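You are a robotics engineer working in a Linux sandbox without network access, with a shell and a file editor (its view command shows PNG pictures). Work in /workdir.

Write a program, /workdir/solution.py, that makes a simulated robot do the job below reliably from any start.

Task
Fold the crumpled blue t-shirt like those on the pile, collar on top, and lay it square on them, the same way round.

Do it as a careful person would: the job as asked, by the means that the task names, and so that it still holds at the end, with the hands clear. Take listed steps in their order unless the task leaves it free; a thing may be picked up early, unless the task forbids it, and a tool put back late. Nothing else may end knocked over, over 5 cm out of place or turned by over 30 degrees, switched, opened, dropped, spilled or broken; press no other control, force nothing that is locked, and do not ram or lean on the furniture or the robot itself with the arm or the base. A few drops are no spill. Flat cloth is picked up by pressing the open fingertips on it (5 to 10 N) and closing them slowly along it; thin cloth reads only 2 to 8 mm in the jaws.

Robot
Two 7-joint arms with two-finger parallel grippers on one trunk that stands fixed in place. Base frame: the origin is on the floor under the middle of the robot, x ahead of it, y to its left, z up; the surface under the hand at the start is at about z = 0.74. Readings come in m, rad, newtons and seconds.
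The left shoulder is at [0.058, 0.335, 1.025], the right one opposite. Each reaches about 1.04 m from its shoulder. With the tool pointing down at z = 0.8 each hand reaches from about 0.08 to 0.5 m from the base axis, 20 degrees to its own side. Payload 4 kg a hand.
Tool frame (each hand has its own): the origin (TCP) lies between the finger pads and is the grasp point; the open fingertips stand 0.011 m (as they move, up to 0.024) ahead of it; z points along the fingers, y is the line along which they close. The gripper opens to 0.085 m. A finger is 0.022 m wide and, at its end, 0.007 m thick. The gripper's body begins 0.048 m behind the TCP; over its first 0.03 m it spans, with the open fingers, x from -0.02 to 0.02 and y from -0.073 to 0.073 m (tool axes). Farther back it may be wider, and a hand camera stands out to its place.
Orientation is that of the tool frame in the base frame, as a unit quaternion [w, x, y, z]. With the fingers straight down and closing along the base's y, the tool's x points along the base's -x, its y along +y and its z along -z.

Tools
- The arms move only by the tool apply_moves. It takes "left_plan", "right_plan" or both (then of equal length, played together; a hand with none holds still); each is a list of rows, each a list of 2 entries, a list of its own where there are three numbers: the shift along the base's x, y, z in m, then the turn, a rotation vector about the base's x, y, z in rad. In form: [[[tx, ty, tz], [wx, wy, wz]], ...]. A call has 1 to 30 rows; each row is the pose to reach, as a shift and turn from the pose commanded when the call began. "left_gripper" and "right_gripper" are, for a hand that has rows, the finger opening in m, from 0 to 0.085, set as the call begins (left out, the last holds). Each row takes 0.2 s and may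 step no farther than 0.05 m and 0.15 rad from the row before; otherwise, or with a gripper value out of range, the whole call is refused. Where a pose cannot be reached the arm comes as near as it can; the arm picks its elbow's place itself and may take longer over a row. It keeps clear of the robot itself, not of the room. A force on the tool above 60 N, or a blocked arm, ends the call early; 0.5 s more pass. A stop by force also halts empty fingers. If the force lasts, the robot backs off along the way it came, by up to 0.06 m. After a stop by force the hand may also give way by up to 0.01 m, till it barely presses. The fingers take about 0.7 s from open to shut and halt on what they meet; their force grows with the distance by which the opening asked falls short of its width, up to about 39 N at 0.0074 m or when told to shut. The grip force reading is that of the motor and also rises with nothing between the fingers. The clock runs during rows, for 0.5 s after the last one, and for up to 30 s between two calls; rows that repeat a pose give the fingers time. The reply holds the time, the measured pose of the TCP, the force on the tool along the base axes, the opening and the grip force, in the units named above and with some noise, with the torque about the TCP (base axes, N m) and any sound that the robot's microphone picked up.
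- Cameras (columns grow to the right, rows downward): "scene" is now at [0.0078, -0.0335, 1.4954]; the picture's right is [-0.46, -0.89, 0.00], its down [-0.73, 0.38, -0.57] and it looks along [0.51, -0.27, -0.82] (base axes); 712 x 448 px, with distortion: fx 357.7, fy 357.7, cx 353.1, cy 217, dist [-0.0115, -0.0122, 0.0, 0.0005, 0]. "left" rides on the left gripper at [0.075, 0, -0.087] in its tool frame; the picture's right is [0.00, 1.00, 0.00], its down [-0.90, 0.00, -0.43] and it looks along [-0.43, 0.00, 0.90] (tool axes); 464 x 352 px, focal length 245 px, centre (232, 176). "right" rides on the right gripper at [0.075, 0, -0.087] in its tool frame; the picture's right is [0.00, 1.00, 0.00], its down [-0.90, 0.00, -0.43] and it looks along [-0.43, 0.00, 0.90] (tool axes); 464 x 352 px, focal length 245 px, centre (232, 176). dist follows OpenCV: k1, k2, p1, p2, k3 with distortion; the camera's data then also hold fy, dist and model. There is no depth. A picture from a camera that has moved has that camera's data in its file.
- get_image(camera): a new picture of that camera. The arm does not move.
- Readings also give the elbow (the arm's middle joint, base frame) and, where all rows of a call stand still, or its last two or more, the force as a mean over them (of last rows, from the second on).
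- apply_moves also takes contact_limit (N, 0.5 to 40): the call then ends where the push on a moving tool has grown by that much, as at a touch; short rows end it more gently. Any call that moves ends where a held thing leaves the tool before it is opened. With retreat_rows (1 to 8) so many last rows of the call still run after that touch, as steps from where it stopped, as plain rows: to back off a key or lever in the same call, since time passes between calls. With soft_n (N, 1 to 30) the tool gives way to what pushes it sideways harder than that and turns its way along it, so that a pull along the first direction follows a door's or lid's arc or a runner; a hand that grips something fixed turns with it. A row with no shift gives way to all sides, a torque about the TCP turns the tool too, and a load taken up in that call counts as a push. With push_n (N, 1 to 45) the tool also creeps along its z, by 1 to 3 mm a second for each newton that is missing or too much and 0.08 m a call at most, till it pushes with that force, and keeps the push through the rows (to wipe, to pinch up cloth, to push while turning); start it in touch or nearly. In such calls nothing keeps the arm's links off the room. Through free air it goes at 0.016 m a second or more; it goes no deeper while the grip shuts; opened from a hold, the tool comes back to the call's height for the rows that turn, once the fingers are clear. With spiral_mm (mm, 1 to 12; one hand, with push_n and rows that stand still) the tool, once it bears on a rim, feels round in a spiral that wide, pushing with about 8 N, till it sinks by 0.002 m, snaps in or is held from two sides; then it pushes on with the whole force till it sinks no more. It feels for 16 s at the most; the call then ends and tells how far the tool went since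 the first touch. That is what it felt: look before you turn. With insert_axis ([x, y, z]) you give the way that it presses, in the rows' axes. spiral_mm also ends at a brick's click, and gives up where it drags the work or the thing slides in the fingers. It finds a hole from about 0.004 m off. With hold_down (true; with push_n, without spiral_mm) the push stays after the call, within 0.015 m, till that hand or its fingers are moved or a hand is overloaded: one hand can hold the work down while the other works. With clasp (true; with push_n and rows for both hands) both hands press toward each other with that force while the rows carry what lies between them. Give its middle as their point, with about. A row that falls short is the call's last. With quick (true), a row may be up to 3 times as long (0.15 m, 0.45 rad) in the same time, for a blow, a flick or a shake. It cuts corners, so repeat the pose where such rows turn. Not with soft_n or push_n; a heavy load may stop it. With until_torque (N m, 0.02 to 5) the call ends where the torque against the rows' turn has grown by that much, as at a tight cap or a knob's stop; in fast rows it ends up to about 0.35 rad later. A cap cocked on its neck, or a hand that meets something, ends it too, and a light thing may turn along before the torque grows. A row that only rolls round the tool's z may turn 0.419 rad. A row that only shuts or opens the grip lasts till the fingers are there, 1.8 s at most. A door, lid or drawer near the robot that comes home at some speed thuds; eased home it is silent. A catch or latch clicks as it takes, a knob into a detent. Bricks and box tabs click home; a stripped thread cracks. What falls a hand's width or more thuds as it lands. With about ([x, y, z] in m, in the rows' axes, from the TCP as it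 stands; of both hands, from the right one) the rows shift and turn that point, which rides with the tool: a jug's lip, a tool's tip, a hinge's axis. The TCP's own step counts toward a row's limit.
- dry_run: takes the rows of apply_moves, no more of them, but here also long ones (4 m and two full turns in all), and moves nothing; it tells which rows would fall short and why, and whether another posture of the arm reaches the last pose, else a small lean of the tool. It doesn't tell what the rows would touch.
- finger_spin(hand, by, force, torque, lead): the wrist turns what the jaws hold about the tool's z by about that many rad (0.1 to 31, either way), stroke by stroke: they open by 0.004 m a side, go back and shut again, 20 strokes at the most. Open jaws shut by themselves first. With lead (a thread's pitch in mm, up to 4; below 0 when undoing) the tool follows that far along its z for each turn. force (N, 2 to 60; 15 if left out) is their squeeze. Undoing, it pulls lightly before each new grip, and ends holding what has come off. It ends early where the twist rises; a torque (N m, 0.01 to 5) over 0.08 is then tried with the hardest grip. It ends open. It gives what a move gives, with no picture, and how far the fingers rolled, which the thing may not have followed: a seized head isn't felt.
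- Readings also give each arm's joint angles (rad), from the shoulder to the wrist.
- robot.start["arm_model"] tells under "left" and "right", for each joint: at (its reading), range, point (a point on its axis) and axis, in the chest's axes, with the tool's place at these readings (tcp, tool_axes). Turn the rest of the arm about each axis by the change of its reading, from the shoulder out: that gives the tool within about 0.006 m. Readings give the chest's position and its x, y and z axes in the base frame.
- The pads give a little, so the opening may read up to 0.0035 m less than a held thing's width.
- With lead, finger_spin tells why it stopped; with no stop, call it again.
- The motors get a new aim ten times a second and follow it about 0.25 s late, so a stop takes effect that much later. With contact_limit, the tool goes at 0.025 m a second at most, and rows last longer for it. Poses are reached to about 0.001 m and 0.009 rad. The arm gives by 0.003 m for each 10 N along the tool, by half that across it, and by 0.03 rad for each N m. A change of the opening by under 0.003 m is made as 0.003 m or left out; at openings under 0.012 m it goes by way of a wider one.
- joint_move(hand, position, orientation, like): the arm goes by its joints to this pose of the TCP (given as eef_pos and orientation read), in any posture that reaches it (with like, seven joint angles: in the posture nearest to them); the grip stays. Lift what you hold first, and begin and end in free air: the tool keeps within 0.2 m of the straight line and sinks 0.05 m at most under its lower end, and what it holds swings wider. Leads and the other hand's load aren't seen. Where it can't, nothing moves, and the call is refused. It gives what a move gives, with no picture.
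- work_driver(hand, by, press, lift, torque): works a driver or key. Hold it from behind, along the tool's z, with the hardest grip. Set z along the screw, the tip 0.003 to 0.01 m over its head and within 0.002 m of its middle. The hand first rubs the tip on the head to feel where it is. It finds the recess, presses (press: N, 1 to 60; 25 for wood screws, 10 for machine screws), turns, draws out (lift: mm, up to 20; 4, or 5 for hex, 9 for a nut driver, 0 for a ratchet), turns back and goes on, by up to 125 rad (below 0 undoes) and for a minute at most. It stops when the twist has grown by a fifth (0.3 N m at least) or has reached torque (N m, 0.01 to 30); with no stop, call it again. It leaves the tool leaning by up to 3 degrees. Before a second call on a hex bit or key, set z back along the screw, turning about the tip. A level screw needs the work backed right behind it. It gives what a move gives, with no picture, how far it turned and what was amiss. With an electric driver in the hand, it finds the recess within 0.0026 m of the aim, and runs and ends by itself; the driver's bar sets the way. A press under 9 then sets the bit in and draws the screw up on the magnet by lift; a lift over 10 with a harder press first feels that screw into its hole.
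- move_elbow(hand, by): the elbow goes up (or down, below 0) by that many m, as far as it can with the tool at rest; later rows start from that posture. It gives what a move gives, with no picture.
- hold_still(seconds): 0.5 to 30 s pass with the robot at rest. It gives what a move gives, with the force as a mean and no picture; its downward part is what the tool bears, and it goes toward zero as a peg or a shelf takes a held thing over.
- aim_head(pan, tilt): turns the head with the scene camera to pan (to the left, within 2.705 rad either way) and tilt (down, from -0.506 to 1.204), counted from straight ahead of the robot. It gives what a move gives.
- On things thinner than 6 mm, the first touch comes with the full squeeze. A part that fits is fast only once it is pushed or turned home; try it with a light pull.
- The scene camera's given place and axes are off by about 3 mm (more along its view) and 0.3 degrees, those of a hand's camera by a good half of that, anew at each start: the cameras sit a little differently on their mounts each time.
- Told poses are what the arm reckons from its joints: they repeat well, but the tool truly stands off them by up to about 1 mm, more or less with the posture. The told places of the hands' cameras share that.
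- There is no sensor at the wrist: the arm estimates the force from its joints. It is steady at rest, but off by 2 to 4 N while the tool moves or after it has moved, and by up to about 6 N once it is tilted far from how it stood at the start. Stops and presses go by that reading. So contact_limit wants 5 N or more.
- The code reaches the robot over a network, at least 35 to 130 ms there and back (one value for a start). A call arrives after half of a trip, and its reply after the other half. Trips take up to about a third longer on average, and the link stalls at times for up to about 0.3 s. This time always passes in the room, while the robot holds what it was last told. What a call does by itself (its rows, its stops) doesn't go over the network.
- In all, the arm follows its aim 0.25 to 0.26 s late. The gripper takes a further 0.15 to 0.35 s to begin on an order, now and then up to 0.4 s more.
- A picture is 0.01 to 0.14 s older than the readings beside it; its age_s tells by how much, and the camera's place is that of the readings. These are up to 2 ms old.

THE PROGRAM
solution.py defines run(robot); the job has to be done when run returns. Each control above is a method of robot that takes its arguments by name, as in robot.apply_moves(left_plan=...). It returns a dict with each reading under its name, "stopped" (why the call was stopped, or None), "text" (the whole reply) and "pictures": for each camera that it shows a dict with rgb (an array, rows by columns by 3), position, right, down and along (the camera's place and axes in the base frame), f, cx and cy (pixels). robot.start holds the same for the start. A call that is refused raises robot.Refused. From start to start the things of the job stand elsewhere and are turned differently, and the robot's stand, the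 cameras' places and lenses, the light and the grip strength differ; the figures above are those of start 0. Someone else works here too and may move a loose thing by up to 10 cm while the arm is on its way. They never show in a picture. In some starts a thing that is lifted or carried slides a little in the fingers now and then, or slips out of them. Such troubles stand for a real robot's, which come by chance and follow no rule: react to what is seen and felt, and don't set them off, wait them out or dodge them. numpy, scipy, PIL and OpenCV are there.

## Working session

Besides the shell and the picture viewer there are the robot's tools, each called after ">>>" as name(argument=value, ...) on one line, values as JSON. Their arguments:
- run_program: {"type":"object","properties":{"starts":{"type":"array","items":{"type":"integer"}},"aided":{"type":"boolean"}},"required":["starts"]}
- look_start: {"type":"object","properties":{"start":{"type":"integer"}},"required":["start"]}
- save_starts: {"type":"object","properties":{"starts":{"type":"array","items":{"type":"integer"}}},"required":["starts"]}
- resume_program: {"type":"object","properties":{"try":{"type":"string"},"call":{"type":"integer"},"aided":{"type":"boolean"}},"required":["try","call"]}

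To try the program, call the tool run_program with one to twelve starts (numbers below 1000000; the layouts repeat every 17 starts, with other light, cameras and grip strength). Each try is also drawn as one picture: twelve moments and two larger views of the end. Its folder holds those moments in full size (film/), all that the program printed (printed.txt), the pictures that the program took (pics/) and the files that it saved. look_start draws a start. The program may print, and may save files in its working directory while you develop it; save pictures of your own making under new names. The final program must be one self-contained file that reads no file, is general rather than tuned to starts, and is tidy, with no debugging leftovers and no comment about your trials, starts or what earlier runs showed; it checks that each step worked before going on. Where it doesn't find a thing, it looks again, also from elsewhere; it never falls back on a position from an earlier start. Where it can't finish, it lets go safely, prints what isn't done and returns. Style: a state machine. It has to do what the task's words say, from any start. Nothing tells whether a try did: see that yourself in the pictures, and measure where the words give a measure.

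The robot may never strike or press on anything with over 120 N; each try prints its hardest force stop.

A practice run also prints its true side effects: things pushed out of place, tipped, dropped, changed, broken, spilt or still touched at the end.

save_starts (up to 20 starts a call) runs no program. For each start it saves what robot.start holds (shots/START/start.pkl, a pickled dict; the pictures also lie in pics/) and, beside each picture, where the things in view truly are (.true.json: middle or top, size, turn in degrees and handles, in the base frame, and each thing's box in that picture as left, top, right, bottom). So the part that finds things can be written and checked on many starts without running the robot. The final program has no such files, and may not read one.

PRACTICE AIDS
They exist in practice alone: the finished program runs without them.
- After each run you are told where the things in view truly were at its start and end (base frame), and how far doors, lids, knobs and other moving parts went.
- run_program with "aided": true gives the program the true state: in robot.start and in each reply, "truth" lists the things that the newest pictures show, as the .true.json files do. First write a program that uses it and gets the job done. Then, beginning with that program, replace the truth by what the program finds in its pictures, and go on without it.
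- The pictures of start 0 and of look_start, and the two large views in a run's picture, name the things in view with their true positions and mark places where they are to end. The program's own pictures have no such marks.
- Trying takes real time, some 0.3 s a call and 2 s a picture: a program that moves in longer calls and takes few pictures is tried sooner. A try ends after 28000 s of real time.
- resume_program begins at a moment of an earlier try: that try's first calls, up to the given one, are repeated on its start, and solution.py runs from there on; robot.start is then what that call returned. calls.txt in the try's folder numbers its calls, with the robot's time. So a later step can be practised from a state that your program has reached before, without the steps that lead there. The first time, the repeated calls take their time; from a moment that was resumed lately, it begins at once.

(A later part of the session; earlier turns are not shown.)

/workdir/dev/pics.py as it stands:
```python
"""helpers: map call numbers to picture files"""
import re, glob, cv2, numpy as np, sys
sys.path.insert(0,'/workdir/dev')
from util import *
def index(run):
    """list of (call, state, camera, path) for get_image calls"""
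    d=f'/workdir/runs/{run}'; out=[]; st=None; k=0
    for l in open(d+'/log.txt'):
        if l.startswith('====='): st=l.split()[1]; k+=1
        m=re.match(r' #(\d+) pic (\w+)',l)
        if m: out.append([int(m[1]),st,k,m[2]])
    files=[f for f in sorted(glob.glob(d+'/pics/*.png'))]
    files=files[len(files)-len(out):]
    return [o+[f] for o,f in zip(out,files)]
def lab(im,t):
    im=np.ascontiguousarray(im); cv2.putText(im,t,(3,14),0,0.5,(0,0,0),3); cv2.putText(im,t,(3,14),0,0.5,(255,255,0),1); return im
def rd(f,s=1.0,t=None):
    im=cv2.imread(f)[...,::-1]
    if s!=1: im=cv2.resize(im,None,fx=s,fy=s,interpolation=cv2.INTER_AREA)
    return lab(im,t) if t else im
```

```bash
cd /workdir && cat src/3_move.py src/4_bench.py
```

```text
# ---------------------------------------------------------------- moving

TIP_AHEAD, OPEN_TIP_AHEAD = 0.022, 0.011        # fingertips ahead of the TCP
HAND_LENGTH, FOREARM, UPPER_ARM = 0.332, 0.314, 0.421
REACH = 1.02                            # from the shoulder, measured level
WRIST_TURN = rad(160)
UPRIGHT = Rotation.from_euler("x", np.pi)
LEANS = rad(np.arange(-45, 160, 0.5))
PARKED = [0, -0.15, 0, 1.35, 0, 1.0, 0]
GENTLE, BRISK = 0.2, 0.4                # m/s
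SWING_ROWS = 7
WIDE, RELEASE, EMPTY = 0.085, 0.04, 0.0004      # finger openings

# A pose is an array: the fingertips' place and their height over the table, the heading of the
# hand's camera side were it upright, the heading toward which the fingers lean, and that lean.
HEIGHT, YAW, BEARING, LEAN = 2, 3, 4, 5


class Setback(Exception):
    """A step went wrong."""


def swivel(joints):
    """How far the elbow has swung out of the upright plane through shoulder and wrist."""
    arm = joints[5] - joints[1]
    if np.linalg.norm(arm[:2]) < 0.2 or np.linalg.norm(arm) > 0.715:
        return 0.0
    return np.arccos(np.clip(unit(np.cross(arm, joints[3] - joints[1])) @ unit(np.cross(arm, [0, 0, 1])), -1, 1))


def averaged(rows, span):
    """The running mean of the rows after the first, carried on until it has come to rest on the last."""
    return rows[np.clip(np.arange(1, len(rows) + span - 1)[:, None] - np.arange(span), 0, len(rows) - 1)].mean(1)


def shifted(pose, by=(0, 0), up=0.0):
    return pose + np.r_[by, up, 0, 0, 0]


def turned(pose, angle):
    return pose + np.r_[0, 0, 0, angle, 0, 0]


def tool_places(poses, turns):
    return poses[:, :3] + [0, 0, TABLE] - turns.apply([0, 0, TIP_AHEAD])


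class Arms:
    """Moves the hands by their fingertips and watches that they keep what they hold."""

    def __init__(self, robot):
        self.robot, self.start, self.now = robot, robot.start, robot.start
        self.shoulder = {hand: self.joints(hand)[0][1] for hand in HANDS}
        self.pose = {}
        self.holding = set()
        self.wall = -np.inf

    def call(self, control, **arguments):
        self.now = {**self.now, **getattr(self.robot, control)(**arguments)}
        return self.now

    def picture(self, camera):
        return self.call("get_image", camera=camera)["pictures"][camera]

    def rotation(self, hand):
        return Rotation.from_quat(np.roll(self.now[hand + "_orientation"], -1))

    def on_hand(self, hand, points):
        return self.now[hand + "_eef_pos"] + self.rotation(hand).apply(points)

    def tips(self, hand):
        return self.on_hand(hand, [0, 0, TIP_AHEAD]) - [0, 0, TABLE]

    def joints(self, hand, angles=None):
        """The places and axes of an arm's joints, and the place and rotation of its tool."""
        model = self.start["arm_model"][hand]
        angles = self.now[hand + "_joint angles"] if angles is None else angles
        turn, shift = Rotation.from_matrix(np.transpose(self.start["chest axes"])), self.start["chest position"]
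        places, axes = [], []
        for point, axis, change in zip(model["point"], model["axis"], np.subtract(angles, model["at"])):
            places.append(turn.apply(point) + shift)
            axes.append(turn.apply(unit(axis)))
            turn = turn * Rotation.from_rotvec(unit(axis) * change)
            shift = places[-1] - turn.apply(point)
        tool = Rotation.from_matrix(np.transpose(model["tool_axes"]))
        return np.array(places), np.array(axes), turn.apply(model["tcp"]) + shift, turn * tool

    def silhouette(self, camera):
        """The pixels that the arms may hide."""
        mask = np.zeros(camera["rgb"].shape[:2], np.uint8)
        for hand in HANDS:
            joints = self.joints(hand)[0]
            palm, *lens = self.on_hand(hand, [[0, 0, -0.085], [0.075, -0.03, -0.11], [0.075, 0.03, -0.11]])
            limbs = [(joints[1], joints[3], 0.065), (joints[3], joints[5], 0.06)]
            if np.linalg.norm(camera["position"] - palm) > 0.1:
                limbs += [(joints[5], palm, 0.052), (*lens, 0.035)]
            for side in (-1, 1):
                gap = self.now[hand + "_width"] / 2
                root, knuckle, pad, tip = self.on_hand(hand, np.array(
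                    [[0, 0.025, -0.07], [0, gap + 0.015, -0.04], [0, gap + 0.01, -0.03], [0, gap + 0.007, 0.019 - gap / 4]])
                    * [1, side, 1])
                limbs += [(root, knuckle, 0.024), (pad, tip, 0.014)]
            for a, b, radius in limbs:
                for centre in np.linspace(a, b, 12):
                    draw_ball(mask, camera, centre, radius)
        return mask > 0

    def farthest(self, hand, y, reach):
        """How far ahead a hand can still work near the table at this y."""
        return self.shoulder[hand][0] + np.sqrt(max(reach ** 2 - (y - self.shoulder[hand][1]) ** 2, 0))

    def within_reach(self, hand, place):
        out = place - self.shoulder[hand][:2]
        return self.shoulder[hand][:2] + min(np.linalg.norm(out), REACH) * unit(out)

    def outward(self, hand, place):
        return heading(place[:2] - self.shoulder[hand][:2])

    def at(self, hand, place, height, yaw=None, bearing=None, lean=0.0):
        outward = self.outward(hand, place)
        bearing = outward if bearing is None else bearing
        yaw = np.clip(bearing if yaw is None else yaw, outward - WRIST_TURN, outward + WRIST_TURN)
        return np.r_[place, height, yaw, bearing, lean]

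    def lean(self, hand, pose):
        """The lean nearest to the one asked at which the arm is neither overstretched nor cramped."""
        tips = pose[:3] + [0, 0, TABLE] - self.shoulder[hand]
        fingers = np.c_[np.outer(np.sin(LEANS), direction(pose[BEARING])), -np.cos(LEANS)]
        wrist = tips - HAND_LENGTH * fingers
        reach = np.linalg.norm(wrist, axis=1)
        out = wrist / reach[:, None]
        up = [0, 0, 1] - out * out[:, 2:]
        up /= np.linalg.norm(up, axis=1, keepdims=True) + 1e-9
        bend = np.arccos(np.clip((reach ** 2 + FOREARM ** 2 - UPPER_ARM ** 2) / (2 * reach * FOREARM), -1, 1))
        forearm = out * np.cos(bend)[:, None] - up * np.sin(bend)[:, None]
        straightness = (forearm * fingers).sum(1)
        longest = max(np.interp(pose[HEIGHT], [0.1, 0.35], [0.70, 0.65]), np.clip(0.70, *reach.min() + [0.012, 0.075]))
        shortest = np.clip(np.linalg.norm(tips + [0, 0, HAND_LENGTH]), 0.29, 0.38)
        strain = (np.maximum(reach - longest, 0) + np.maximum(shortest - reach, 0)
                  + 0.3 * np.maximum(np.cos(1.85) - straightness, 0) + np.maximum(straightness - np.cos(0.35), 0))
        return LEANS[np.argmin(100 * strain + np.abs(LEANS - pose[LEAN]))]

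    def attitude(self, hand, pose):
        return Rotation.from_euler("ZYZ", [pose[BEARING], -self.lean(hand, pose), pose[YAW] - pose[BEARING]]) * UPRIGHT

    def standing(self, hand, pose, opening):
        """The pose raised so that its height is that of the fingertips' lowest corner."""
        slope = np.abs(self.attitude(hand, pose).as_matrix()[2])
        return shifted(pose, up=0.011 * slope[0] + (opening / 2 + 0.007) * slope[1])

    def astride(self, hand, height, place, ridge, either_way=True):
        """A pose with the fingertips level on either side of a line, as near to that heading as the reach allows."""
        outward = self.outward(hand, place)
        off = wrap(ridge - outward / 2, np.pi) - outward / 2 if either_way else ridge - outward
        pose = self.at(hand, place, height, yaw=outward + off)
        if abs(self.lean(hand, pose)) < rad(1):
            return pose
        for turn in off + rad(sorted(range(-90, 91, 3), key=abs)):
            pose = self.at(hand, place, height, outward + turn, outward + wrap(turn, np.pi))
            wrist = place - self.attitude(hand, pose).apply([0, 0, HAND_LENGTH])[:2] - self.shoulder[hand][:2]
            if abs(self.lean(hand, pose)) < rad(30) and np.linalg.norm(wrist) < 0.702 and abs(turn) < WRIST_TURN:
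                return pose
        return self.at(hand, place, height)

    def park(self, hands=HANDS):
        """Fold the arms back, out of the scene camera's way, once each is clear of the other and of the walls."""
        for hand in sorted(hands, key=lambda hand: self.tips(hand)[0]):
            (x, y, height), other = self.tips(hand), self.tips(OTHER[hand])
            out = [x, y] - self.shoulder[hand][:2]
            if other[0] > x + 0.2 and SIDE[hand] * (y - other[1]) < 0.15 and height < 0.3:
                place = np.array([min(x, 0.55), SIDE[hand] * max(SIDE[hand] * y + 0.25, 0.0)])
                self.move({hand: [self.at(hand, place, height + 0.06, self.pose[hand][YAW], lean=rad(30))]}, BRISK)
            elif np.linalg.norm(out) > 0.68:
                place, height = self.shoulder[hand][:2] + 0.58 * unit(out), max(self.tips(hand)[2], 0.36)
                self.move({hand: [self.at(hand, place, height, self.pose[hand][YAW], lean=rad(30))]}, BRISK)
            place, turn = self.joints(hand, PARKED)[2:]
            if np.abs(np.subtract(self.now[hand + "_joint angles"], PARKED)).max() > 0.3:
                self.call("joint_move", hand=hand, position=place.tolist(),
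                          orientation=np.roll(turn.as_quat(), 1).tolist(), like=PARKED)
            self.pose[hand] = np.r_[self.tips(hand), 0, 0, np.arccos(-turn.as_matrix()[2, 2])]

    def move(self, paths, speed=GENTLE, opening=None, steady=False):
        """Take the hands together through their lists of poses; the opening is for those that are empty.

        A steady move is averaged over one swing of the hanging shirt, so that it starts none;
        other fast moves ease in and out.
        """
        legs = max(map(len, paths.values()))
        times = np.linspace(0, legs, 10 * legs + 1)
        effort, tracks = np.full(10 * legs, 1e-6), {}
        for hand, path in paths.items():
            stops = [np.r_[self.tips(hand), self.pose[hand][YAW:]]] + path + path[-1:] * (legs - len(path))
            poses = interp1d(range(legs + 1), stops, axis=0)(times)
            turns = Rotation.concatenate([self.rotation(hand)] + [self.attitude(hand, pose) for pose in poses[1:]])
            places = tool_places(poses, turns)
            effort = np.maximum.reduce([effort, np.linalg.norm(np.diff(places, axis=0), axis=1),
                                        0.3 * (turns[1:] * turns[:-1].inv()).magnitude()])
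            tracks[hand], self.pose[hand] = (places, turns), path[-1]
        progress = np.r_[0, np.cumsum(effort)]
        count, span = int(np.ceil(progress[-1] / (0.2 * speed))), SWING_ROWS if steady else 1
        if steady:
            count = min(count, 31 - span)
        rows = np.linspace(0, progress[-1], count + 1)
        quick = rows[1] > 0.2 * GENTLE
        if quick and not steady:
            rows = np.r_[0, averaged(rows, 3)].clip(0, progress[-1])
        self.play({hand: (averaged(interp1d(progress, places, axis=0)(rows), span),
                          Slerp(progress, turns)(averaged(rows, span).clip(0, progress[-1])))
                   for hand, (places, turns) in tracks.items()}, quick, opening, steady)
        if self.miss(paths) > 0.005:
            log('   miss', self.miss(paths))  #dbg
            self.call("hold_still", seconds=0.5)
        if self.miss(paths) > 0.04:
            raise Setback("a hand fell short of its aim")

    def rise(self, hands, by):
        """Move the hands straight up or down as they stand."""
        steps = np.linspace(0, [0, 0, by], int(abs(by) / 0.04) + 2)[1:]
        self.play({hand: (self.now[hand + "_eef_pos"] + steps, Rotation.concatenate([self.rotation(hand)] * len(steps)))
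                   for hand in hands}, quick=False, opening=None, unbroken=True)

    def miss(self, hands):
        return max(np.linalg.norm(self.tips(hand) - self.pose[hand][:3]) for hand in hands)

    def play(self, tracks, quick, opening, unbroken):
        """Run the rows, pausing wherever an elbow would swing out to raise it again."""
        done, count = 0, len(next(iter(tracks.values()))[0])
        while done < count:
            end = min(count, done + 30)
            for hand, (places, turns) in tracks.items():
                if self.tidy_rows(hand, places[done:end], turns[done:end]) < end - done:
                    self.raise_elbow(hand)
                    if not unbroken:
                        end = min(end, done + max(3, self.tidy_rows(hand, places[done:end], turns[done:end])))
            part, done = slice(done, end), end
            plans = {"quick": True} if quick else {}
            for hand, (places, turns) in tracks.items():
                shift, turn = places[part] - self.now[hand + "_eef_pos"], turns[part] * self.rotation(hand).inv()
                plans[hand + "_plan"] = np.stack([shift, turn.as_rotvec()], 1).tolist()
                if opening is not None and hand not in self.holding:
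                    plans[hand + "_gripper"] = opening
            stopped = self.call("apply_moves", **plans)["stopped"]
            if self.lost() or stopped:
                raise Setback(stopped or "the cloth slipped out of the fingers")

    def tidy_rows(self, hand, places, turns):
        """For how many rows the elbow stays up and off the wall if the joints move as little as they can."""
        angles = np.array(self.now[hand + "_joint angles"])
        for row, (place, turn) in enumerate(zip(places, turns)):
            for _ in range(3):
                joints, axes, tool, attitude_now = self.joints(hand, angles)
                effect = np.r_[np.cross(axes, tool - joints).T, 0.3 * axes.T]
                error = np.r_[place - tool, 0.3 * (turn * attitude_now.inv()).as_rotvec()]
                angles = angles + effect.T @ np.linalg.solve(effect @ effect.T + 4e-4 * np.eye(6), error)
            if swivel(joints) > rad(12 if joints[3, 1] < self.wall + 0.12 else 35) or abs(angles[2]) > 1.2:
                return row
        return len(places)

    def raise_elbow(self, hand):
        """Raise the elbow, unless the upper arm is so upright that this would wind up the shoulder."""
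        if swivel(self.joints(hand)[0]) > rad(10) and abs(self.now[hand + "_joint angles"][1]) > 0.35:
            log('   swivel', hand, np.degrees(swivel(self.joints(hand)[0])))  #dbg
            with suppress(self.robot.Refused):
                self.call("move_elbow", hand=hand, by=0.15)
            log('   swivel', hand, np.degrees(swivel(self.joints(hand)[0])), self.now[hand + "_joint angles"])  #dbg

    def grip(self, hands, opening, rows=1, **options):
        for hand in hands:
            options.update({hand + "_plan": np.zeros((rows, 2, 3)).tolist(), hand + "_gripper": opening})
        if self.call("apply_moves", **options)["stopped"]:
            self.call("apply_moves", **options)
        self.holding = self.holding - set(hands) if opening else self.holding | set(hands)

    def lost(self):
        """The hands that should hold cloth but have shut on nothing."""
        empty = {hand for hand in self.holding if self.now[hand + "_width"] < EMPTY}
        self.holding -= empty
        return empty

    def push(self, hand):
        return -self.rotation(hand).apply([0, 0, 1]) @ self.now[hand + "_force"]


# ---------------------------------------------------------------- the workplace

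class LookAgain(Setback):
    """Nothing is spoilt yet: the step can begin anew."""


class Bench:
    """What is known of the table and the pile, and views of the shirt on it."""

    def __init__(self, arms):
        self.arms = arms
        self.pan, self.correction = 0.0, Rotation.identity()
        self.near, self.far, self.right, self.left = 0.2, 1.25, -1.25, 0.9
        self.pile, self.badge, self.home, self.pile_height = None, None, None, 0.03

    def flat(self, camera, hidden, height):
        return View(camera, hidden, (self.near - 0.08, self.right - 0.03), (self.far + 0.03, self.left + 0.08),
                    lambda x, y: (x, y, TABLE + height))

    def picture(self, name="scene"):
        """A camera's picture and the pixels that the arms hide in it."""
        camera = dict(self.arms.picture(name))
        for key in ("position", "right", "down", "along"):
            camera[key] = np.array(camera[key], float)
            if name == "scene" and key != "position":
                camera[key] = self.correction.apply(camera[key])
        return camera, self.arms.silhouette(camera)

    def without_pile(self, camera, hidden):
        mask = hidden.astype(np.uint8)
        corners = np.array([[*c, TABLE + z] for c in self.pile.corners(0.015) for z in (0, self.pile_height + 0.005)])
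        ahead = (corners - camera["position"]) @ camera["along"] > 0.03
        if ahead.sum() > 2:
            draw_hull(mask, camera, corners[ahead])
        return camera, mask > 0

    def survey(self):
        for pan, tilt in ((-0.15, 0.93), (-0.6, 0.93), (0.4, 0.93), (0, 0.7)):
            self.arms.call("aim_head", pan=pan, tilt=tilt)
            picture = self.picture()
            if find_prints(self.flat(*picture, self.pile_height)):
                break
        else:
            raise Setback("no pile in sight")
        near, far, right, left = find_table(self.flat(*picture, 0))
        self.pan = 0.6 * float(heading([near + far, right + left + 0.3]))
        self.arms.call("aim_head", pan=self.pan, tilt=0.93)
        camera, hidden = self.picture()
        table = find_table(self.flat(camera, hidden, 0))
        self.arms.wall = table[2]
        badges = find_prints(self.flat(camera, hidden, self.pile_height))
        if not badges:
            raise Setback("no pile in sight")
        seen = np.r_[badges[0].origin, TABLE + self.pile_height] - camera["position"]
        self.measure_pile(badges[0], np.sign((right + left) / 2 - badges[0].origin[1]))
        measured = np.r_[self.badge.origin, TABLE + self.pile_height] - camera["position"]
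        self.correction = Rotation.from_rotvec(np.cross(unit(seen), unit(measured)))
        camera.update({key: self.correction.apply(camera[key]) for key in ("right", "down", "along")})
        self.near, self.far, self.right, self.left = table = find_table(self.flat(camera, hidden, 0))
        log('SURVEY', table, 'badge', self.badge, 'pile', self.pile, self.pile_height, np.degrees(self.correction.as_rotvec()))  #dbg

    def from_above(self, hand, frame, aside=0.0):
        """A picture by a hand's camera, straight down on a place."""
        pose = self.arms.at(hand, frame.out([0, -0.125]) + [0, aside], 0.35, bearing=frame.angle, lean=rad(25))
        self.arms.move({hand: [pose]}, BRISK, opening=WIDE)
        self.arms.call("hold_still", seconds=0.5)
        return self.picture(hand)

    def measure_pile(self, guess, inward):
        """Two close looks give the badge's place and height, which also true up the scene camera."""
        hand = nearer_hand(guess.origin)
        pictures, sights = [], []
        for aside in (0.0, 0.2, 0.12, 0.28):
            picture = self.from_above(hand, guess, inward * aside)
            badge = nearest_print(self.flat(*picture, self.pile_height), guess)
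            show('close', self.flat(*picture, self.pile_height))  #dbg
            if badge:
                pictures.append(picture)
                sights.append(np.r_[badge.origin, TABLE + self.pile_height])
            if len(sights) == 2:
                break
        self.arms.park()
        if len(sights) < 2:
            raise Setback("the pile does not show from close by")
        place = nearest_to_lines([camera["position"] for camera, _ in pictures], sights)
        view = self.flat(*pictures[0], place[2] - TABLE)
        badge = nearest_print(view, guess)
        if badge is None or np.linalg.norm(badge.origin - place[:2]) > 0.004 or not 0.01 < place[2] - TABLE < 0.1:
            raise Setback("the looks at the pile disagree")
        self.pile_height, self.badge = place[2] - TABLE, badge
        outline = Box(badge.out([0, 0.02]), badge.angle, (1.2 * HEM[0], LENGTH / 2))
        edge = self.flat(*pictures[0], self.pile_height - 0.01).edge()
        self.pile = fit_box(edge[np.abs(outline.beyond(edge)) < 0.03], outline)
        self.home = self.pile
        show('pile', self.flat(*pictures[0], self.pile_height - 0.01), [self.pile])  #dbg

    def follow_pile(self, picture):
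        """Notice if the pile has moved; tell whether its print shows."""
        badge = nearest_print(self.flat(*picture, self.pile_height), self.badge)
        if badge and (np.linalg.norm(badge.origin - self.badge.origin) > 0.005 or abs(badge.angle - self.badge.angle) > rad(1.5)):
            log('PILE MOVED', self.badge, badge)  #dbg
            self.move_pile(badge)
        return badge is not None

    def move_pile(self, badge):
        self.pile = Box(badge.out(self.badge.into(self.pile.origin)),
                        self.pile.angle + badge.angle - self.badge.angle, self.pile.size)
        self.badge = badge

    def look(self, height=0.003):
        """The shirt as it lies on the table; where it does not show, the head looks to either side."""
        for aside in (0.4, -0.4, 0.0):
            picture = self.picture()
            self.follow_pile(picture)
            view = self.flat(*self.without_pile(*picture), height)
            if len(view.keep_largest().edge()) > 40:
                return view
            self.arms.call("aim_head", pan=self.pan + aside, tilt=0.93)
        raise Setback("the shirt is not in sight")

    def glance(self, camera="scene", height=0.003):
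        """What a camera shows of the shirt past the arms."""
        return self.flat(*self.without_pile(*self.picture(camera)), height)

    def free_span(self):
        """The right and left end of the table's free part."""
        return self.pile.corners()[:, 1].max(), self.left

    def hanging_place(self):
        right, left = self.free_span()
        return np.array([0.54, min(max(0.0, right + 0.3), left - 0.26)])

    def hanging(self, picture, place, above=-0.05):
        """The heights over the table at which a picture shows cloth over a place."""
        view = View(*self.without_pile(*picture), (above, place[1] - 0.2), (0.6, place[1] + 0.2),
                    lambda z, y: (place[0], y, TABLE + z)).keep_largest()
        return view.points(view.cloth)[:, 0]


def nearer_hand(place):
    return "left" if place[1] > 0 else "right"


def nearest_print(view, expected):
    for badge in find_prints(view):
        whole = view.known[view.polygon(Box(badge.out([0, -0.025]), badge.angle, (0.18, 0.16)).corners())].all()
        if whole and np.linalg.norm(badge.origin - expected.origin) < 0.14 and abs(wrap(badge.angle - expected.angle)) < 0.7:
            return badge
    return None
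```

```bash
cd /workdir && cat src/5_unfold.py src/6_fold.py
```

```text
# ---------------------------------------------------------------- the job

NEAREST = 0.27                          # the least x at which both hands hold the shirt up
BITE = 0.021                            # how far within an edge it is pinched
TWO_LAYERS = 0.0036                     # the least that a ridge of the halved shirt reads in the jaws
OVERSHOOT = 0.245                       # how far past the pile's middle the hands draw the hanging shirt
NOT_ON_PILE = "the shirt is not folded and laid on the pile"
# Ways to take hanging cloth from below, in order: how far above its end, how far past it, and the hand's lean.
CORNER_GRASPS = (0.018, 0.018, 60), (0.028, 0.035, 75), (0.022, 0.025, 65), (0.035, 0.04, 75), (0.05, 0.05, 80)


def draped(length, tautness=0.035):
    """How far ahead of and above the line where cloth leaves the table a hand holds this length of it."""
    return tautness * np.arcsinh(length / tautness), np.hypot(length, tautness) - tautness


class Job:
    """A state machine: each state looks, checks what the one before achieved, acts and returns the next."""

    def __init__(self, robot):
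        self.arms = Arms(robot)
        self.bench = Bench(self.arms)
        self.regrasps = self.pinches = self.lays = 0
        self.stacked = False    # whether the shirt lies on the pile
        self.flaw = NOT_ON_PILE
        self.holder = None      # the hand that the shirt hangs from
        self.span = 0.0         # how far apart the hands hold the shirt
        self.fold = None        # the middle of the waist fold, headed to the collar

    # ------------------------------------------------------------ handling

    def pinch(self, spots, seen, level=0.002, opening=0.05):
        """Pinch up flat cloth; spots gives each hand its place and the heading of the ridge to raise there."""
        arms = self.arms
        poses = {hand: arms.standing(hand, arms.astride(hand, level, *spot), opening) for hand, spot in spots.items()}
        arms.move({hand: [shifted(pose, up=0.08)] for hand, pose in poses.items()}, BRISK, opening)
        self.press_and_close(poses, seen, opening)

    def press_and_close(self, poses, seen, opening):
        arms = self.arms
        snap(*poses)  #dbg
        if seen and seen.differs(self.bench.glance()):
            raise LookAgain("the shirt has moved")
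        force = float(np.clip(7 + np.mean([arms.push(hand) for hand in poses]), 6, 11))
        arms.move({hand: [pose] for hand, pose in poses.items()})
        arms.grip(poses, opening, rows=2, push_n=force)
        arms.grip(poses, 0, push_n=force)
        snap(*poses)  #dbg
        if arms.lost():
            raise LookAgain("the fingers caught no cloth")

    def let_go(self, hands=HANDS, away=(0, 0), opening=RELEASE):
        """Open, stroke away level so that the edge falls that way, and rise."""
        arms = self.arms
        arms.grip(hands, opening)
        snap('scene', *hands)  #dbg
        ends = {hand: np.r_[arms.within_reach(hand, arms.pose[hand][:2] + away), arms.pose[hand][2:]] for hand in hands}
        arms.move({hand: [end, shifted(end, up=0.12)] for hand, end in ends.items()})

    def beside(self, hand, aside, height):
        """The hand pointing at the hanging cloth from its own side."""
        place = self.bench.hanging_place() + [0, SIDE[hand] * aside]
        return self.arms.at(hand, place, height, yaw=0.0, bearing=-SIDE[hand] * rad(80), lean=rad(40))

    def aloft(self, hand, place, height):
        across = abs(place[1] - self.arms.shoulder[hand][1])
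        return self.arms.at(hand, place, height, bearing=-SIDE[hand] * rad(np.interp(across, [0.35, 0.55], [75, 50])),
                            lean=rad(30))

    def under(self, hand, place, height, lean=rad(55)):
        """The hand with its camera below, clear of cloth that hangs into the fingers."""
        return self.arms.at(hand, place, height, yaw=SIDE[hand] * rad(100), bearing=-SIDE[hand] * rad(80), lean=lean)

    def waiting(self, hand):
        return self.under(hand, self.bench.hanging_place() + [-0.04, SIDE[hand] * 0.16], 0.15, rad(72))

    def hoist(self, holder, height):
        """Draw the cloth straight up off the table, which keeps it from swinging, and bring the other hand under it."""
        self.holder, taker, place = holder, OTHER[holder], self.bench.hanging_place()
        self.arms.move({holder: [self.arms.pose[holder], self.aloft(holder, place, 0.45), self.aloft(holder, place, height)],
                        taker: [self.beside(taker, 0.22, 0.33), self.beside(taker, 0.22, 0.3), self.waiting(taker)]},
                       BRISK, opening=WIDE)

    # ------------------------------------------------------------ states: shaking out

    def survey(self):
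        self.arms.park()
        self.bench.survey()
        return self.pick_up

    def pick_up(self):
        """Lift the shirt by a sleeve if one lies open, else by its nearest corner; a heap by its middle."""
        arms, picture = self.arms, self.bench.picture()
        for hand in HANDS:
            if len(self.bench.hanging(picture, arms.tips(hand), 0.42)):
                self.holder, self.regrasps = hand, 0
                return self.raise_shirt
        if self.holder and not self.bench.follow_pile(picture):
            return self.unstack
        view = self.bench.look()
        sleeve, edge = self.open_sleeve(view, rad(np.arange(0, 360, 8))), view.edge()
        inner = cv2.distanceTransform(view.cloth.astype(np.uint8), cv2.DIST_L2, 5)
        middle = view.points(inner == inner.max())[0]
        corner = edge[np.argmax(np.linalg.norm(edge - middle, axis=1) - 2 * edge[:, 0])]
        self.regrasps = 1
        if sleeve:
            hand = self.able_hand(sleeve[0], sleeve[1][0])
            self.pinch({hand: sleeve[1]}, view)
        elif view.area(view.cloth) > 0.09 and self.on_table(corner):
            hand = nearer_hand(corner)
            self.pinch({hand: (corner + 0.03 * unit(middle - corner), heading(middle - corner))}, view)
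        else:
            middle[0] = np.clip(middle[0] - 0.02, self.bench.near + 0.03, min(self.bench.far - 0.1, 0.9))
            hand, self.regrasps = self.able_hand("right", middle), 0
            hand = self.able_hand(V['first'], middle) if V['first'] else hand; middle += V['off']  #dbg
            if not self.pluck(hand, middle, view):
                self.pinch({hand: (middle, arms.outward(hand, middle))}, None, level=0.012, opening=0.06)
        self.holder = hand
        return self.raise_shirt

    def raise_shirt(self):
        arms, hand = self.arms, self.holder
        height = arms.tips(hand)[2]
        arms.move({hand: [np.r_[arms.tips(hand)[:2], max(height, 0.18), arms.pose[hand][YAW:]],
                          self.beside(hand, 0.03, np.clip(height + 0.15, 0.35, 0.55))]}, BRISK)
        self.hoist(hand, 0.94 if self.span else 0.7)
        return self.take_lowest

    def able_hand(self, hand, place):
        return hand if place[0] < self.arms.farthest(hand, place[1], 0.92) else nearer_hand(place)

    def pluck(self, hand, place, seen):
        """Take hold of the top of a heap."""
        arms = self.arms
        arms.move({hand: [arms.at(hand, place, 0.18)]}, BRISK, WIDE)
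        if seen.differs(self.bench.glance()):
            raise LookAgain("the shirt has moved")
        arms.move({hand: [arms.at(hand, place, 0.04)]})
        arms.grip([hand], 0)
        return not arms.lost()

    def open_sleeve(self, view, angles, face_up=None):
        """For a sleeve that lies flat: the hand that holds it when the print faces the robot, and where to pinch."""
        shirt, edge = find_shirt(view, angles), view.edge()
        face_up = view.shows_print() if face_up is None else face_up
        show('sleeve', view, [shirt]); log('sleeve fit', shirt, shirt.agreement(edge), 'face up', face_up)  #dbg
        side = min((1, -1), key=lambda side: shirt.out(TIP * [side, 1])[0])
        tip = shirt.out(TIP * [side, 1])
        corner = find_corner(view, tip, side * shirt.right)
        if corner is None or shirt.agreement(edge) < 0.5 or np.linalg.norm(corner - tip) > 0.04 or not self.on_table(corner):
            return None
        return HANDS[int((side > 0) == face_up)], (corner - side * 0.035 * shirt.right, heading(shirt.right))

    def on_table(self, place):
        bench = self.bench
        return bench.near - 0.015 < place[0] < min(bench.far - 0.08, 0.9) and bench.right < place[1] < bench.left + 0.005

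    def take_lowest(self):
        """The lowest point of a hanging shirt is a corner, and from a corner it is the opposite one."""
        arms, bench = self.arms, self.bench
        holder, taker, place = self.holder, OTHER[self.holder], bench.hanging_place()
        self.set_hanging_height(holder, place)
        for attempt, (bite, depth, lean) in enumerate(CORNER_GRASPS):
            if attempt == 2:
                arms.move({holder: [turned(arms.pose[holder], SIDE[holder] * rad(80))]})
                arms.call("hold_still", seconds=1.5)
            tip = find_lowest([bench.without_pile(*bench.picture(name)) for name in ("scene", taker)], place)
            log('LOWEST', tip, 'holder', arms.tips(holder))  #dbg
            if tip is None:
                arms.move({holder: [shifted(arms.pose[holder], up=-0.04)]})
                continue
            inward = direction(self.waiting(taker)[BEARING])
            grasp = self.under(taker, tip[:2] + depth * inward, tip[2] + bite, rad(lean))
            below = shifted(grasp, up=max(-0.045, 0.11 - grasp[HEIGHT]))
            arms.move({taker: [shifted(below, -0.09 * inward), below, grasp]})
            arms.grip([taker], 0)
            snap('scene', taker)  #dbg
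            if not arms.lost():
                break
            arms.move({taker: [shifted(grasp, -0.09 * inward), self.waiting(taker)]}, opening=WIDE)
        if taker not in arms.holding:
            raise Setback("could not take the lowest corner")
        self.regrasps += 1
        length = np.linalg.norm(arms.tips(holder) - arms.tips(taker))
        log('LENGTH', length, self.regrasps)  #dbg
        if self.regrasps > 1 and length > 0.85 * np.linalg.norm(TIP + HEM):
            return self.spread
        if self.regrasps > 5:
            raise Setback("the shirt does not come undone")
        aside = min(0.15, 0.35 * length)
        arms.move({holder: [shifted(arms.pose[holder], up=-0.06), self.beside(holder, aside, 0.35)],
                   taker: [self.under(taker, place + [0, SIDE[taker] * aside], 0.25), self.beside(taker, aside, 0.4)]},
                  BRISK)
        snagged = holder not in arms.holding
        arms.grip([holder], WIDE)
        self.hoist(taker, 1.03 if snagged else 0.92)
        return self.take_lowest

    def set_hanging_height(self, holder, place):
        for _ in range(4):
            heights = self.bench.hanging(self.bench.picture(), place)
            change = 0.175 - heights.min() if len(heights) else -0.25
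            if abs(change) < 0.035:
                return
            height = np.clip(self.arms.pose[holder][HEIGHT] + change, 0.38, 1.03)
            self.arms.move({holder: [self.aloft(holder, place, height)]})
        if not len(heights):
            raise Setback("nothing hangs from the hand")

    def spread(self):
        """Held by a hem corner and the opposite sleeve, the shirt lays its other sleeve flat; take that one."""
        arms, bench = self.arms, self.bench
        self.span = span = np.linalg.norm(arms.tips("left") - arms.tips("right")) - 0.04
        upper = max(HANDS, key=lambda hand: arms.tips(hand)[2])
        halfway = {hand: self.apart(hand, 0.7 * span, 0.54, 0.8 if hand == upper else 0.5) for hand in HANDS}
        halfway[OTHER[upper]][YAW:LEAN] = 0, SIDE[upper] * rad(45)
        arms.move({hand: [halfway[hand], self.apart(hand, span, 0.48, 0.6), self.apart(hand, span, NEAREST, 0.55)]
                   for hand in HANDS}, BRISK, steady=True)
        snap('scene')  #dbg
        x = max(0.8, bench.near + 0.51)
        arms.move({hand: [self.apart(hand, span, x - 0.1, 0.17), self.apart(hand, span - 0.03, x, 0.11)]
                   for hand in HANDS}, BRISK, steady=True)
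        view = bench.look()
        face_up = view.shows_print()
        view.leave_out(Frame([x - 0.1, 0], 0))
        sleeve = self.open_sleeve(view, rad(np.r_[110:170:6, -110:-170:-6]), face_up)
        hem_hand = sleeve and HANDS[int(np.cos(sleeve[1][1]) > 0)]
        if sleeve and V['anyface']: sleeve = hem_hand, sleeve[1]  #dbg
        if sleeve is None or sleeve[0] != hem_hand:
            arms.move({hand: [self.apart(hand, 0.85 * span, x, 0.06)] for hand in HANDS})
            self.let_go()
            arms.park()
            return self.pick_up
        self.let_go([hem_hand])
        self.pinch({hem_hand: sleeve[1]}, None)
        self.span = min(0.65, span - 0.04)
        return self.lay_by_sleeves

    def apart(self, hand, span, x, height, yaw=None, lean=0.0):
        """One of two hands that hold the shirt stretched across the table's free part."""
        place = np.array([x, np.mean(self.bench.free_span()) + SIDE[hand] * span / 2])
        return self.arms.at(hand, place, height, yaw, lean=lean)

    def hang(self, span, length, yaws):
        """Lift the shirt clear of the table, close to the robot."""
        paths = {}
        for hand in HANDS:
            x = (self.arms.pose[hand][0] + 0.6) / 2
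            paths[hand] = [shifted(self.arms.pose[hand], up=0.05), self.apart(hand, span - 0.02, x, 0.3, yaws[hand]),
                           self.apart(hand, span, 0.48, length - 0.05, yaws[hand]),
                           self.apart(hand, span, NEAREST, length + 0.045, yaws[hand])]
            paths[hand][1][1] = (paths[hand][0][1] + paths[hand][2][1]) / 2
        self.arms.move(paths, BRISK, steady=True)
        snap('scene')  #dbg

    def lay_by_sleeves(self):
        """Held by both sleeves, the shirt lays its hem flat."""
        arms, span, x = self.arms, self.span, max(0.82, self.bench.near + 0.515)
        self.hang(span, 0.56, dict.fromkeys(HANDS))
        arms.move({hand: [self.apart(hand, span, x - 0.17, 0.22), self.apart(hand, span, x, 0.04)] for hand in HANDS},
                  BRISK, steady=True)
        overhang = self.bench.near + 0.015 - self.bench.look().edge()[:, 0].min()
        if overhang > 0:
            arms.move({hand: [self.apart(hand, span, x + min(overhang + 0.02, 0.06), 0.03)] for hand in HANDS})
        self.let_go()
        arms.park()
        return self.take_waist


    # ------------------------------------------------------------ states: folding

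    def take_waist(self):
        """Pinch both sides where the shirt is to fold in half."""
        view = self.bench.look()
        view.leave_out(Frame([view.edge()[:, 0].min() + 0.44, 0], 0))
        shirt, edge, spots = find_shirt(view, rad(np.arange(-32, 33, 8))), view.edge(), {}
        corners = {hand: find_corner(view, shirt.out(HEM * [-SIDE[hand], 1]), -SIDE[hand] * shirt.right - shirt.ahead)
                   for hand in HANDS}
        show('hem', view, [shirt], [c for c in corners.values() if c is not None]); log('HEM', shirt, shirt.agreement(view.edge()), *corners.values())  #dbg
        if any(corner is None or not self.on_table(corner) for corner in corners.values()):
            raise Setback("the hem does not lie on the table")
        if abs(np.linalg.norm(corners["left"] - corners["right"]) - 2 * HEM[0]) > 0.06:
            raise Setback("the hem does not lie open")
        for hand, corner in corners.items():
            side = edge[np.abs(np.linalg.norm(edge - corner, axis=1) - WAIST) < 0.006]
            side = side[np.abs((side - corner) @ shirt.right) < 0.06]
            if not len(side):
                raise Setback("a side does not lie open")
            spots[hand] = side.mean(0) + SIDE[hand] * BITE * shirt.right
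        self.pinch({hand: (spot, shirt.angle - SIDE[hand] * rad(72)) for hand, spot in spots.items()}, view, opening=0.045)
        return self.fold_in_half

    def held_line(self):
        """The frame midway between the hands that has the right hand to its right, and their distance."""
        left, right = (self.arms.tips(hand)[:2] for hand in HANDS)
        return Frame((left + right) / 2, heading(left - right) - np.pi / 2), np.linalg.norm(left - right)

    def fold_in_half(self):
        """Lift the shirt by its waist and lay it across the table, hem half beneath and collar toward the pile."""
        arms, bench = self.arms, self.bench
        (first, span), poses = self.held_line(), dict(arms.pose)
        span, half = max(span + 0.005, 2 * (HEM[0] - BITE) - 0.02), LENGTH - WAIST
        beside_pile = bench.pile.corners()[:, 1].max() + self.pile_shift() + half + 0.012
        self.fold = fold = Frame([min(0.575, bench.near + 0.32), max(0.155, beside_pile)], -np.pi / 2)

        def both(way):
            paths = {hand: [] for hand in HANDS}
            for place, angle, height in way:
                for hand in HANDS:
                    spot, yaw = Frame(place, angle).out([-SIDE[hand] * span / 2, 0]), poses[hand][YAW] + angle - first.angle
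                    lean = rad(np.interp(height, [0.2, 0.4], [45, 0])) * (hand == "right" and angle == fold.angle)
                    bearing = min(arms.outward(hand, spot), yaw + np.pi / 2) if lean else None
                    paths[hand].append(arms.standing(hand, arms.at(hand, spot, height, yaw, bearing, lean), RELEASE))
            return paths

        top = half + bench.pile_height + 0.02
        lifted = {hand: [shifted(pose, up=0.04)] for hand, pose in poses.items()}
        turn = both([(first.origin - [0.03, 0], first.angle, 0.3)]
                    + [(first.origin + share * (fold.out([0, half + 0.03]) - first.origin),
                        first.angle + share * (fold.angle - first.angle), top) for share in np.linspace(0.1, 1, 5)])
        arms.move({hand: lifted[hand] + turn[hand] for hand in HANDS}, 0.3, steady=True)
        snap('scene')  #dbg
        way = [(half + 0.02, half - 0.045)] + [(0.012 + rest - draped(rest, 0.06)[0], 0.004 + draped(rest, 0.06)[1])
                                               for rest in np.linspace(half - 0.1, 0, 5)]
        arms.move(both([(fold.out([0, ahead]), fold.angle, height) for ahead, height in way]))
        self.let_go(HANDS, -0.03 * fold.ahead)
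        arms.park()
        self.pinches = 0
        return self.fetch_pile

    def take_crease(self):
        """Pinch all layers at both ends of the line where the far side is to fold."""
        view = self.bench.look(0.006)
        badge = nearest_print(view, Frame(self.fold.out([0, BADGE - WAIST]), self.fold.angle))
        show('half', view, [])  #dbg
        if badge is None:
            raise Setback("the halved shirt does not lie face up")
        shirt, edge = Shirt(badge.out([0, -BADGE]), badge.angle), view.edge()
        across, up = shirt.into(edge).T
        along_fold = (np.abs(across) < 0.17) & (np.abs(up - WAIST) < 0.05)
        along_collar = (np.abs(across) < 0.13) & (up > BADGE)
        if min(along_fold.sum(), along_collar.sum()) < 10:
            raise Setback("the shirt is not folded at its waist")
        slope, waist = np.polyfit(across[along_fold], up[along_fold], 1)
        self.fold = fold = Frame(shirt.out([0, waist]), shirt.angle + np.arctan(slope))
        log('HALF', badge, fold, 'collar', np.percentile(shirt.depth(edge[along_collar]), [0, 10, 50, 90, 100]), along_collar.sum(), 'waist', waist)  #dbg
        short = shirt.depth(edge[along_collar])
        length = LENGTH - np.median(short) - waist
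        if abs(length - COLLAR_RISE - self.bench.pile.size[1]) > 0.022 or abs(slope) > 0.1:
            raise Setback("the waist fold is out of place")
        if np.percentile(np.abs(short), 90) > 0.03:
            raise Setback("the shoulders do not lie flat")
        crease = -self.bench.pile.size[0] / 2 - 0.004
        spots = {"left": fold.out([crease, BITE]), "right": fold.out([crease, WAIST - V['deep']])}
        show('half', view, [shirt], list(spots.values()))  #dbg
        self.pinch({hand: (spot, fold.angle, False) for hand, spot in spots.items()}, view, 0.004, V['opening'])
        self.pinches += 1
        if self.arms.now["right_width"] < TWO_LAYERS and self.pinches < 3:
            raise LookAgain("the fingers caught the upper layer only")
        return self.stack
```

```bash
cd /workdir && cat dev/pn.py; grep -n -E "STATE|SETBACK|snap|PIC" runs/016_start66/log.txt | head -80; ls runs/016_start66/pics | head -100 | tr '\n' ' '
```

```text
"""pn.py RUN cols scale start:a-b[:cams] ...: pictures by call number"""
import sys; sys.path.insert(0,'/workdir/dev')
from pics import *
a=sys.argv; ims=[]
for spec in a[4:]:
    s,r,*c=spec.split(':'); lo,hi=map(int,(r+'-'+r).split('-')[:2])
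    for x in index(f'{a[1]}_start{s}'):
        if lo<=x[0]<=hi and (not c or x[3] in c[0]):
            im=rd(x[4]); k=float(a[3])*500/im.shape[1]; ims.append(lab(cv2.resize(im,None,fx=k,fy=k,interpolation=cv2.INTER_AREA),f'{s} #{x[0]} {x[1]} {x[3]}'))
save('/tmp/s.png',sheet(ims,int(a[2]))); print(len(ims))
97:SETBACK the hem does not lie on the table
111:SETBACK the fingers caught no cloth
127:SETBACK the fingers caught no cloth
143:SETBACK the fingers caught no cloth
159:SETBACK the fingers caught no cloth
175:SETBACK the fingers caught no cloth
000_left.json 000_left.png 000_right.json 000_right.png 000_scene.json 000_scene.png 006_scene.json 006_scene.png 008_scene.json 008_scene.png 011_right.json 011_right.png 015_right.json 015_right.png 017_scene.json 017_scene.png 018_scene.json 018_scene.png 020_scene.json 020_scene.png 026_scene.json 026_scene.png 028_scene.json 028_scene.png 029_scene.json 029_scene.png 030_left.json 030_left.png 033_scene.json 033_scene.png 034_left.json 034_left.png 041_scene.json 041_scene.png 043_scene.json 043_scene.png 045_scene.json 045_scene.png 046_scene.json 046_scene.png 047_right.json 047_right.png 050_scene.json 050_scene.png 051_right.json 051_right.png 054_scene.json 054_scene.png 056_scene.json 056_scene.png 058_scene.json 058_scene.png 059_left.json 059_left.png 062_left.json 062_left.png 067_left.json 067_left.png 071_scene.json 071_scene.png 073_scene.json 073_scene.png 075_scene.json 075_scene.png 076_left.json 076_left.png 077_right.json 077_right.png 084_scene.json 084_scene.png 085_scene.json 085_scene.png 087_scene.json 087_scene.png 089_right.json 089_right.png 094_right.json 094_right.png 095_scene.json 095_scene.png 099_scene.json 099_scene.png 101_right.json 101_right.png 105_right.json 105_right.png 106_scene.json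 106_scene.png 110_scene.json 110_scene.png 112_right.json 112_right.png 116_right.json 116_right.png 117_scene.json 117_scene.png 121_scene.json 121_scene.png 123_right.json 123_right.png 
```

```bash
cd /workdir && python dev/pn.py 016 3 1.2 66:71-106; sed -n 70,112p runs/016_start66/log.txt | cut -c1-220
```

```text
14
 #52 pic left  
 #53 apply_moves l4 real 27 t=80.0 | [0.91  0.51  0.231] F[-2.6, -0.1, 1.7] w0.04 e0.45 | [ 0.911 -0.153  0.11 ] F[1.5, -0.3, -0.3] w0.0023 e-0.25 
 #54 apply_moves l8 real 39 t=82.5 | [0.55  0.336 0.082] F[1.1, 1.8, 2.6] w0.0504 e0.40 | [ 0.911 -0.153  0.11 ] F[0.5, -0.8, 1.2] w0.0023 e-0.25 
 #55 pic left  
 #56 apply_moves l3 real 18 t=83.7 | [0.551 0.335 0.002] F[0.8, 1.6, 4.0] w0.0504 e0.40 | [ 0.911 -0.153  0.11 ] F[0.6, -1.1, 0.8] w0.0023 e-0.25 
 #57 apply_moves l2 real 17 t=84.7 | [0.551 0.336 0.001] F[-1.4, 1.3, 6.5] w0.0508 e0.40 | [ 0.91  -0.153  0.11 ] F[0.3, -1.0, 0.9] w0.0023 e-0.25 
 #58 apply_moves l1 real 68 t=88.2 | [0.553 0.336 0.004] F[2.4, 2.1, 9.7] w0.0044 e0.40 | [ 0.91  -0.153  0.11 ] F[0.1, -1.1, 0.5] w0.0023 e-0.25 
 #59 pic left  
===== lay_by_sleeves call 59.0 wall 1335.2856
 #60 apply_moves l19,r19 real 90 t=92.7 | [0.266 0.501 0.6  ] F[0.3, -5.2, 1.4] w0.0044 e0.28 | [ 0.269 -0.146  0.605] F[1.7, 5.2, -0.2] w0.0028 e-0.39 
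   miss 0.0067
 #61 hold_still  real 19 t=93.8 | [0.266 0.501 0.601] F[0.1, -5.0, 1.3] w0.0044 e0.28 | [ 0.269 -0.145  0.605] F[1.5, 5.2, -0.2] w0.0028 e-0.39 
 #62 pic scene {'centre': [0.267, 0.157, 1.225], 'top_z': 1.412, 'corners': [[0.289, 0.511, 1.346], [0.262, 0.506, 1.327], [0.229, -0.174, 1.405], [0.249, -0.186, 1.406]], 'own_corners': [[0.291, 0.351, 0.881], [0.261, -
 #63 apply_moves l17,r17 real 82 t=97.9 | [0.916 0.505 0.04 ] F[0.0, -2.7, 1.2] w0.0044 e0.42 | [ 0.915 -0.145  0.042] F[0.9, 0.9, 1.6] w0.0023 e-0.24 
 #64 pic scene {'centre': [0.801, 0.166, 0.759], 'top_z': 0.844, 'corners': [[0.931, -0.142, 0.79], [0.941, 0.509, 0.778], [0.477, 0.378, 0.742], [0.518, -0.084, 0.748]], 'own_corners': [[0.477, 0.378, 0.742], [0.518, -0
 #65 apply_moves l1,r1 real 27 t=99.5 | [0.917 0.506 0.04 ] F[0.3, -0.6, 1.8] w0.0405 e0.42 | [ 0.915 -0.148  0.041] F[0.7, -2.0, 0.6] w0.0396 e-0.24 
 #66 pic scene {'centre': [0.8, 0.163, 0.753], 'top_z': 0.84, 'corners': [[0.968, 0.516, 0.747], [0.481, 0.38, 0.742], [0.519, -0.084, 0.748], [0.911, -0.158, 0.789]], 'own_corners': [[0.481, 0.38, 0.742], [0.519, -0.084
 #67 pic left  
 #68 pic right  
 #69 apply_moves l4,r4 real 23 t=101.2 | [0.916 0.504 0.16 ] F[-1.0, 1.1, 2.7] w0.0405 e0.41 | [ 0.915 -0.147  0.159] F[0.2, -2.3, 0.3] w0.0396 e-0.25 
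 #70 apply_moves r7 real 33 t=103.5 | [0.916 0.504 0.16 ] F[-0.4, 0.0, 3.8] w0.0405 e0.41 | [ 0.626 -0.21   0.36 ] F[0.5, -2.3, -2.6] w0.04 e-0.31 
 #71 joint_move  real 31 t=105.3 | [0.916 0.504 0.16 ] F[0.7, 0.1, 3.6] w0.0405 e0.41 | [ 0.559 -0.329  0.62 ] F[0.9, -1.9, -3.1] w0.0405 e-0.34 
 #72 apply_moves l7 real 31 t=107.6 | [0.627 0.447 0.36 ] F[0.4, 0.1, 1.3] w0.0405 e0.37 | [ 0.559 -0.329  0.62 ] F[0.5, -1.7, -1.5] w0.0405 e-0.34 
 #73 joint_move  real 22 t=109.5 | [0.558 0.328 0.62 ] F[-0.9, -0.1, 2.0] w0.0405 e0.33 | [ 0.559 -0.329  0.62 ] F[-0.5, -2.5, -2.4] w0.0405 e-0.34 
===== take_waist call 73.0 wall 1706.472
 #74 pic scene {'centre': [0.518, -0.305, 0.99], 'top_z': 1.4, 'corners': [[0.681, -0.185, 0.745], [0.426, -0.149, 0.742], [0.445, -0.387, 0.869], [0.533, -0.39, 0.845]], 'own_corners': [[0.426, -0.149, 0.742], [0.434, -
HEM <[ 0.522 -0.917] 20.0 []> 0.255 None None
SETBACK the hem does not lie on the table
 #75 pic scene {'centre': [0.518, -0.305, 0.99], 'top_z': 1.4, 'corners': [[0.681, -0.185, 0.745], [0.426, -0.149, 0.742], [0.446, -0.39, 0.87], [0.535, -0.39, 0.845]], 'own_corners': [[0.426, -0.149, 0.742], [0.435, -0.
===== recover call 75.0 wall 1713.686
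 #76 apply_moves l1,r1 real 40 t=111.1 | [0.558 0.329 0.619] F[-1.1, -0.2, 2.9] w0.0605 e0.33 | [ 0.559 -0.329  0.62 ] F[-0.2, -2.9, -2.0] w0.0605 e-0.34 
===== return_pile call 76.0 wall 1753.2564
===== pick_up call 76.0 wall 1753.257
 #77 pic scene {'centre': [0.501, -0.338, 0.808], 'top_z': 0.907, 'corners': [[0.681, -0.184, 0.745], [0.423, -0.145, 0.742], [0.396, -0.451, 0.784], [0.516, -0.499, 0.79]], 'own_corners': [[0.423, -0.145, 0.742], [0.444
===== unstack call 77.0 wall 1756.094
 #78 apply_moves r9 real 26 t=113.6 | [0.558 0.329 0.619] F[-1.3, -0.5, 1.2] w0.0605 e0.33 | [ 0.616 -0.385  0.137] F[-0.2, 0.3, 0.3] w0.0504 e-0.35 
 #79 pic right  
 #80 apply_moves r2 real 1 t=114.6 | [0.558 0.329 0.619] F[-2.0, -1.0, 1.6] w0.0605 e0.33 | [ 0.616 -0.385  0.059] F[0.8, -2.0, 1.6] w0.0504 e-0.35 
 #81 apply_moves r2 real 1 t=115.6 | [0.558 0.329 0.619] F[-2.0, -1.0, 1.6] w0.0605 e0.33 | [ 0.616 -0.385  0.053] F[0.2, -1.3, 1.3] w0.0504 e-0.35 
 #82 apply_moves r1 real 2 t=117.1 | [0.558 0.329 0.619] F[-2.0, -1.0, 1.5] w0.0605 e0.33 | [ 0.616 -0.385  0.053] F[0.2, -1.3, 1.5] w0.0 e-0.35 
 #83 pic right  
SETBACK the fingers caught no cloth
 #84 pic scene {'centre': [0.502, -0.337, 0.808], 'top_z': 0.905, 'corners': [[0.681, -0.184, 0.745], [0.423, -0.145, 0.742], [0.402, -0.457, 0.79], [0.515, -0.499, 0.789]], 'own_corners': [[0.423, -0.145, 0.742], [0.444
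```

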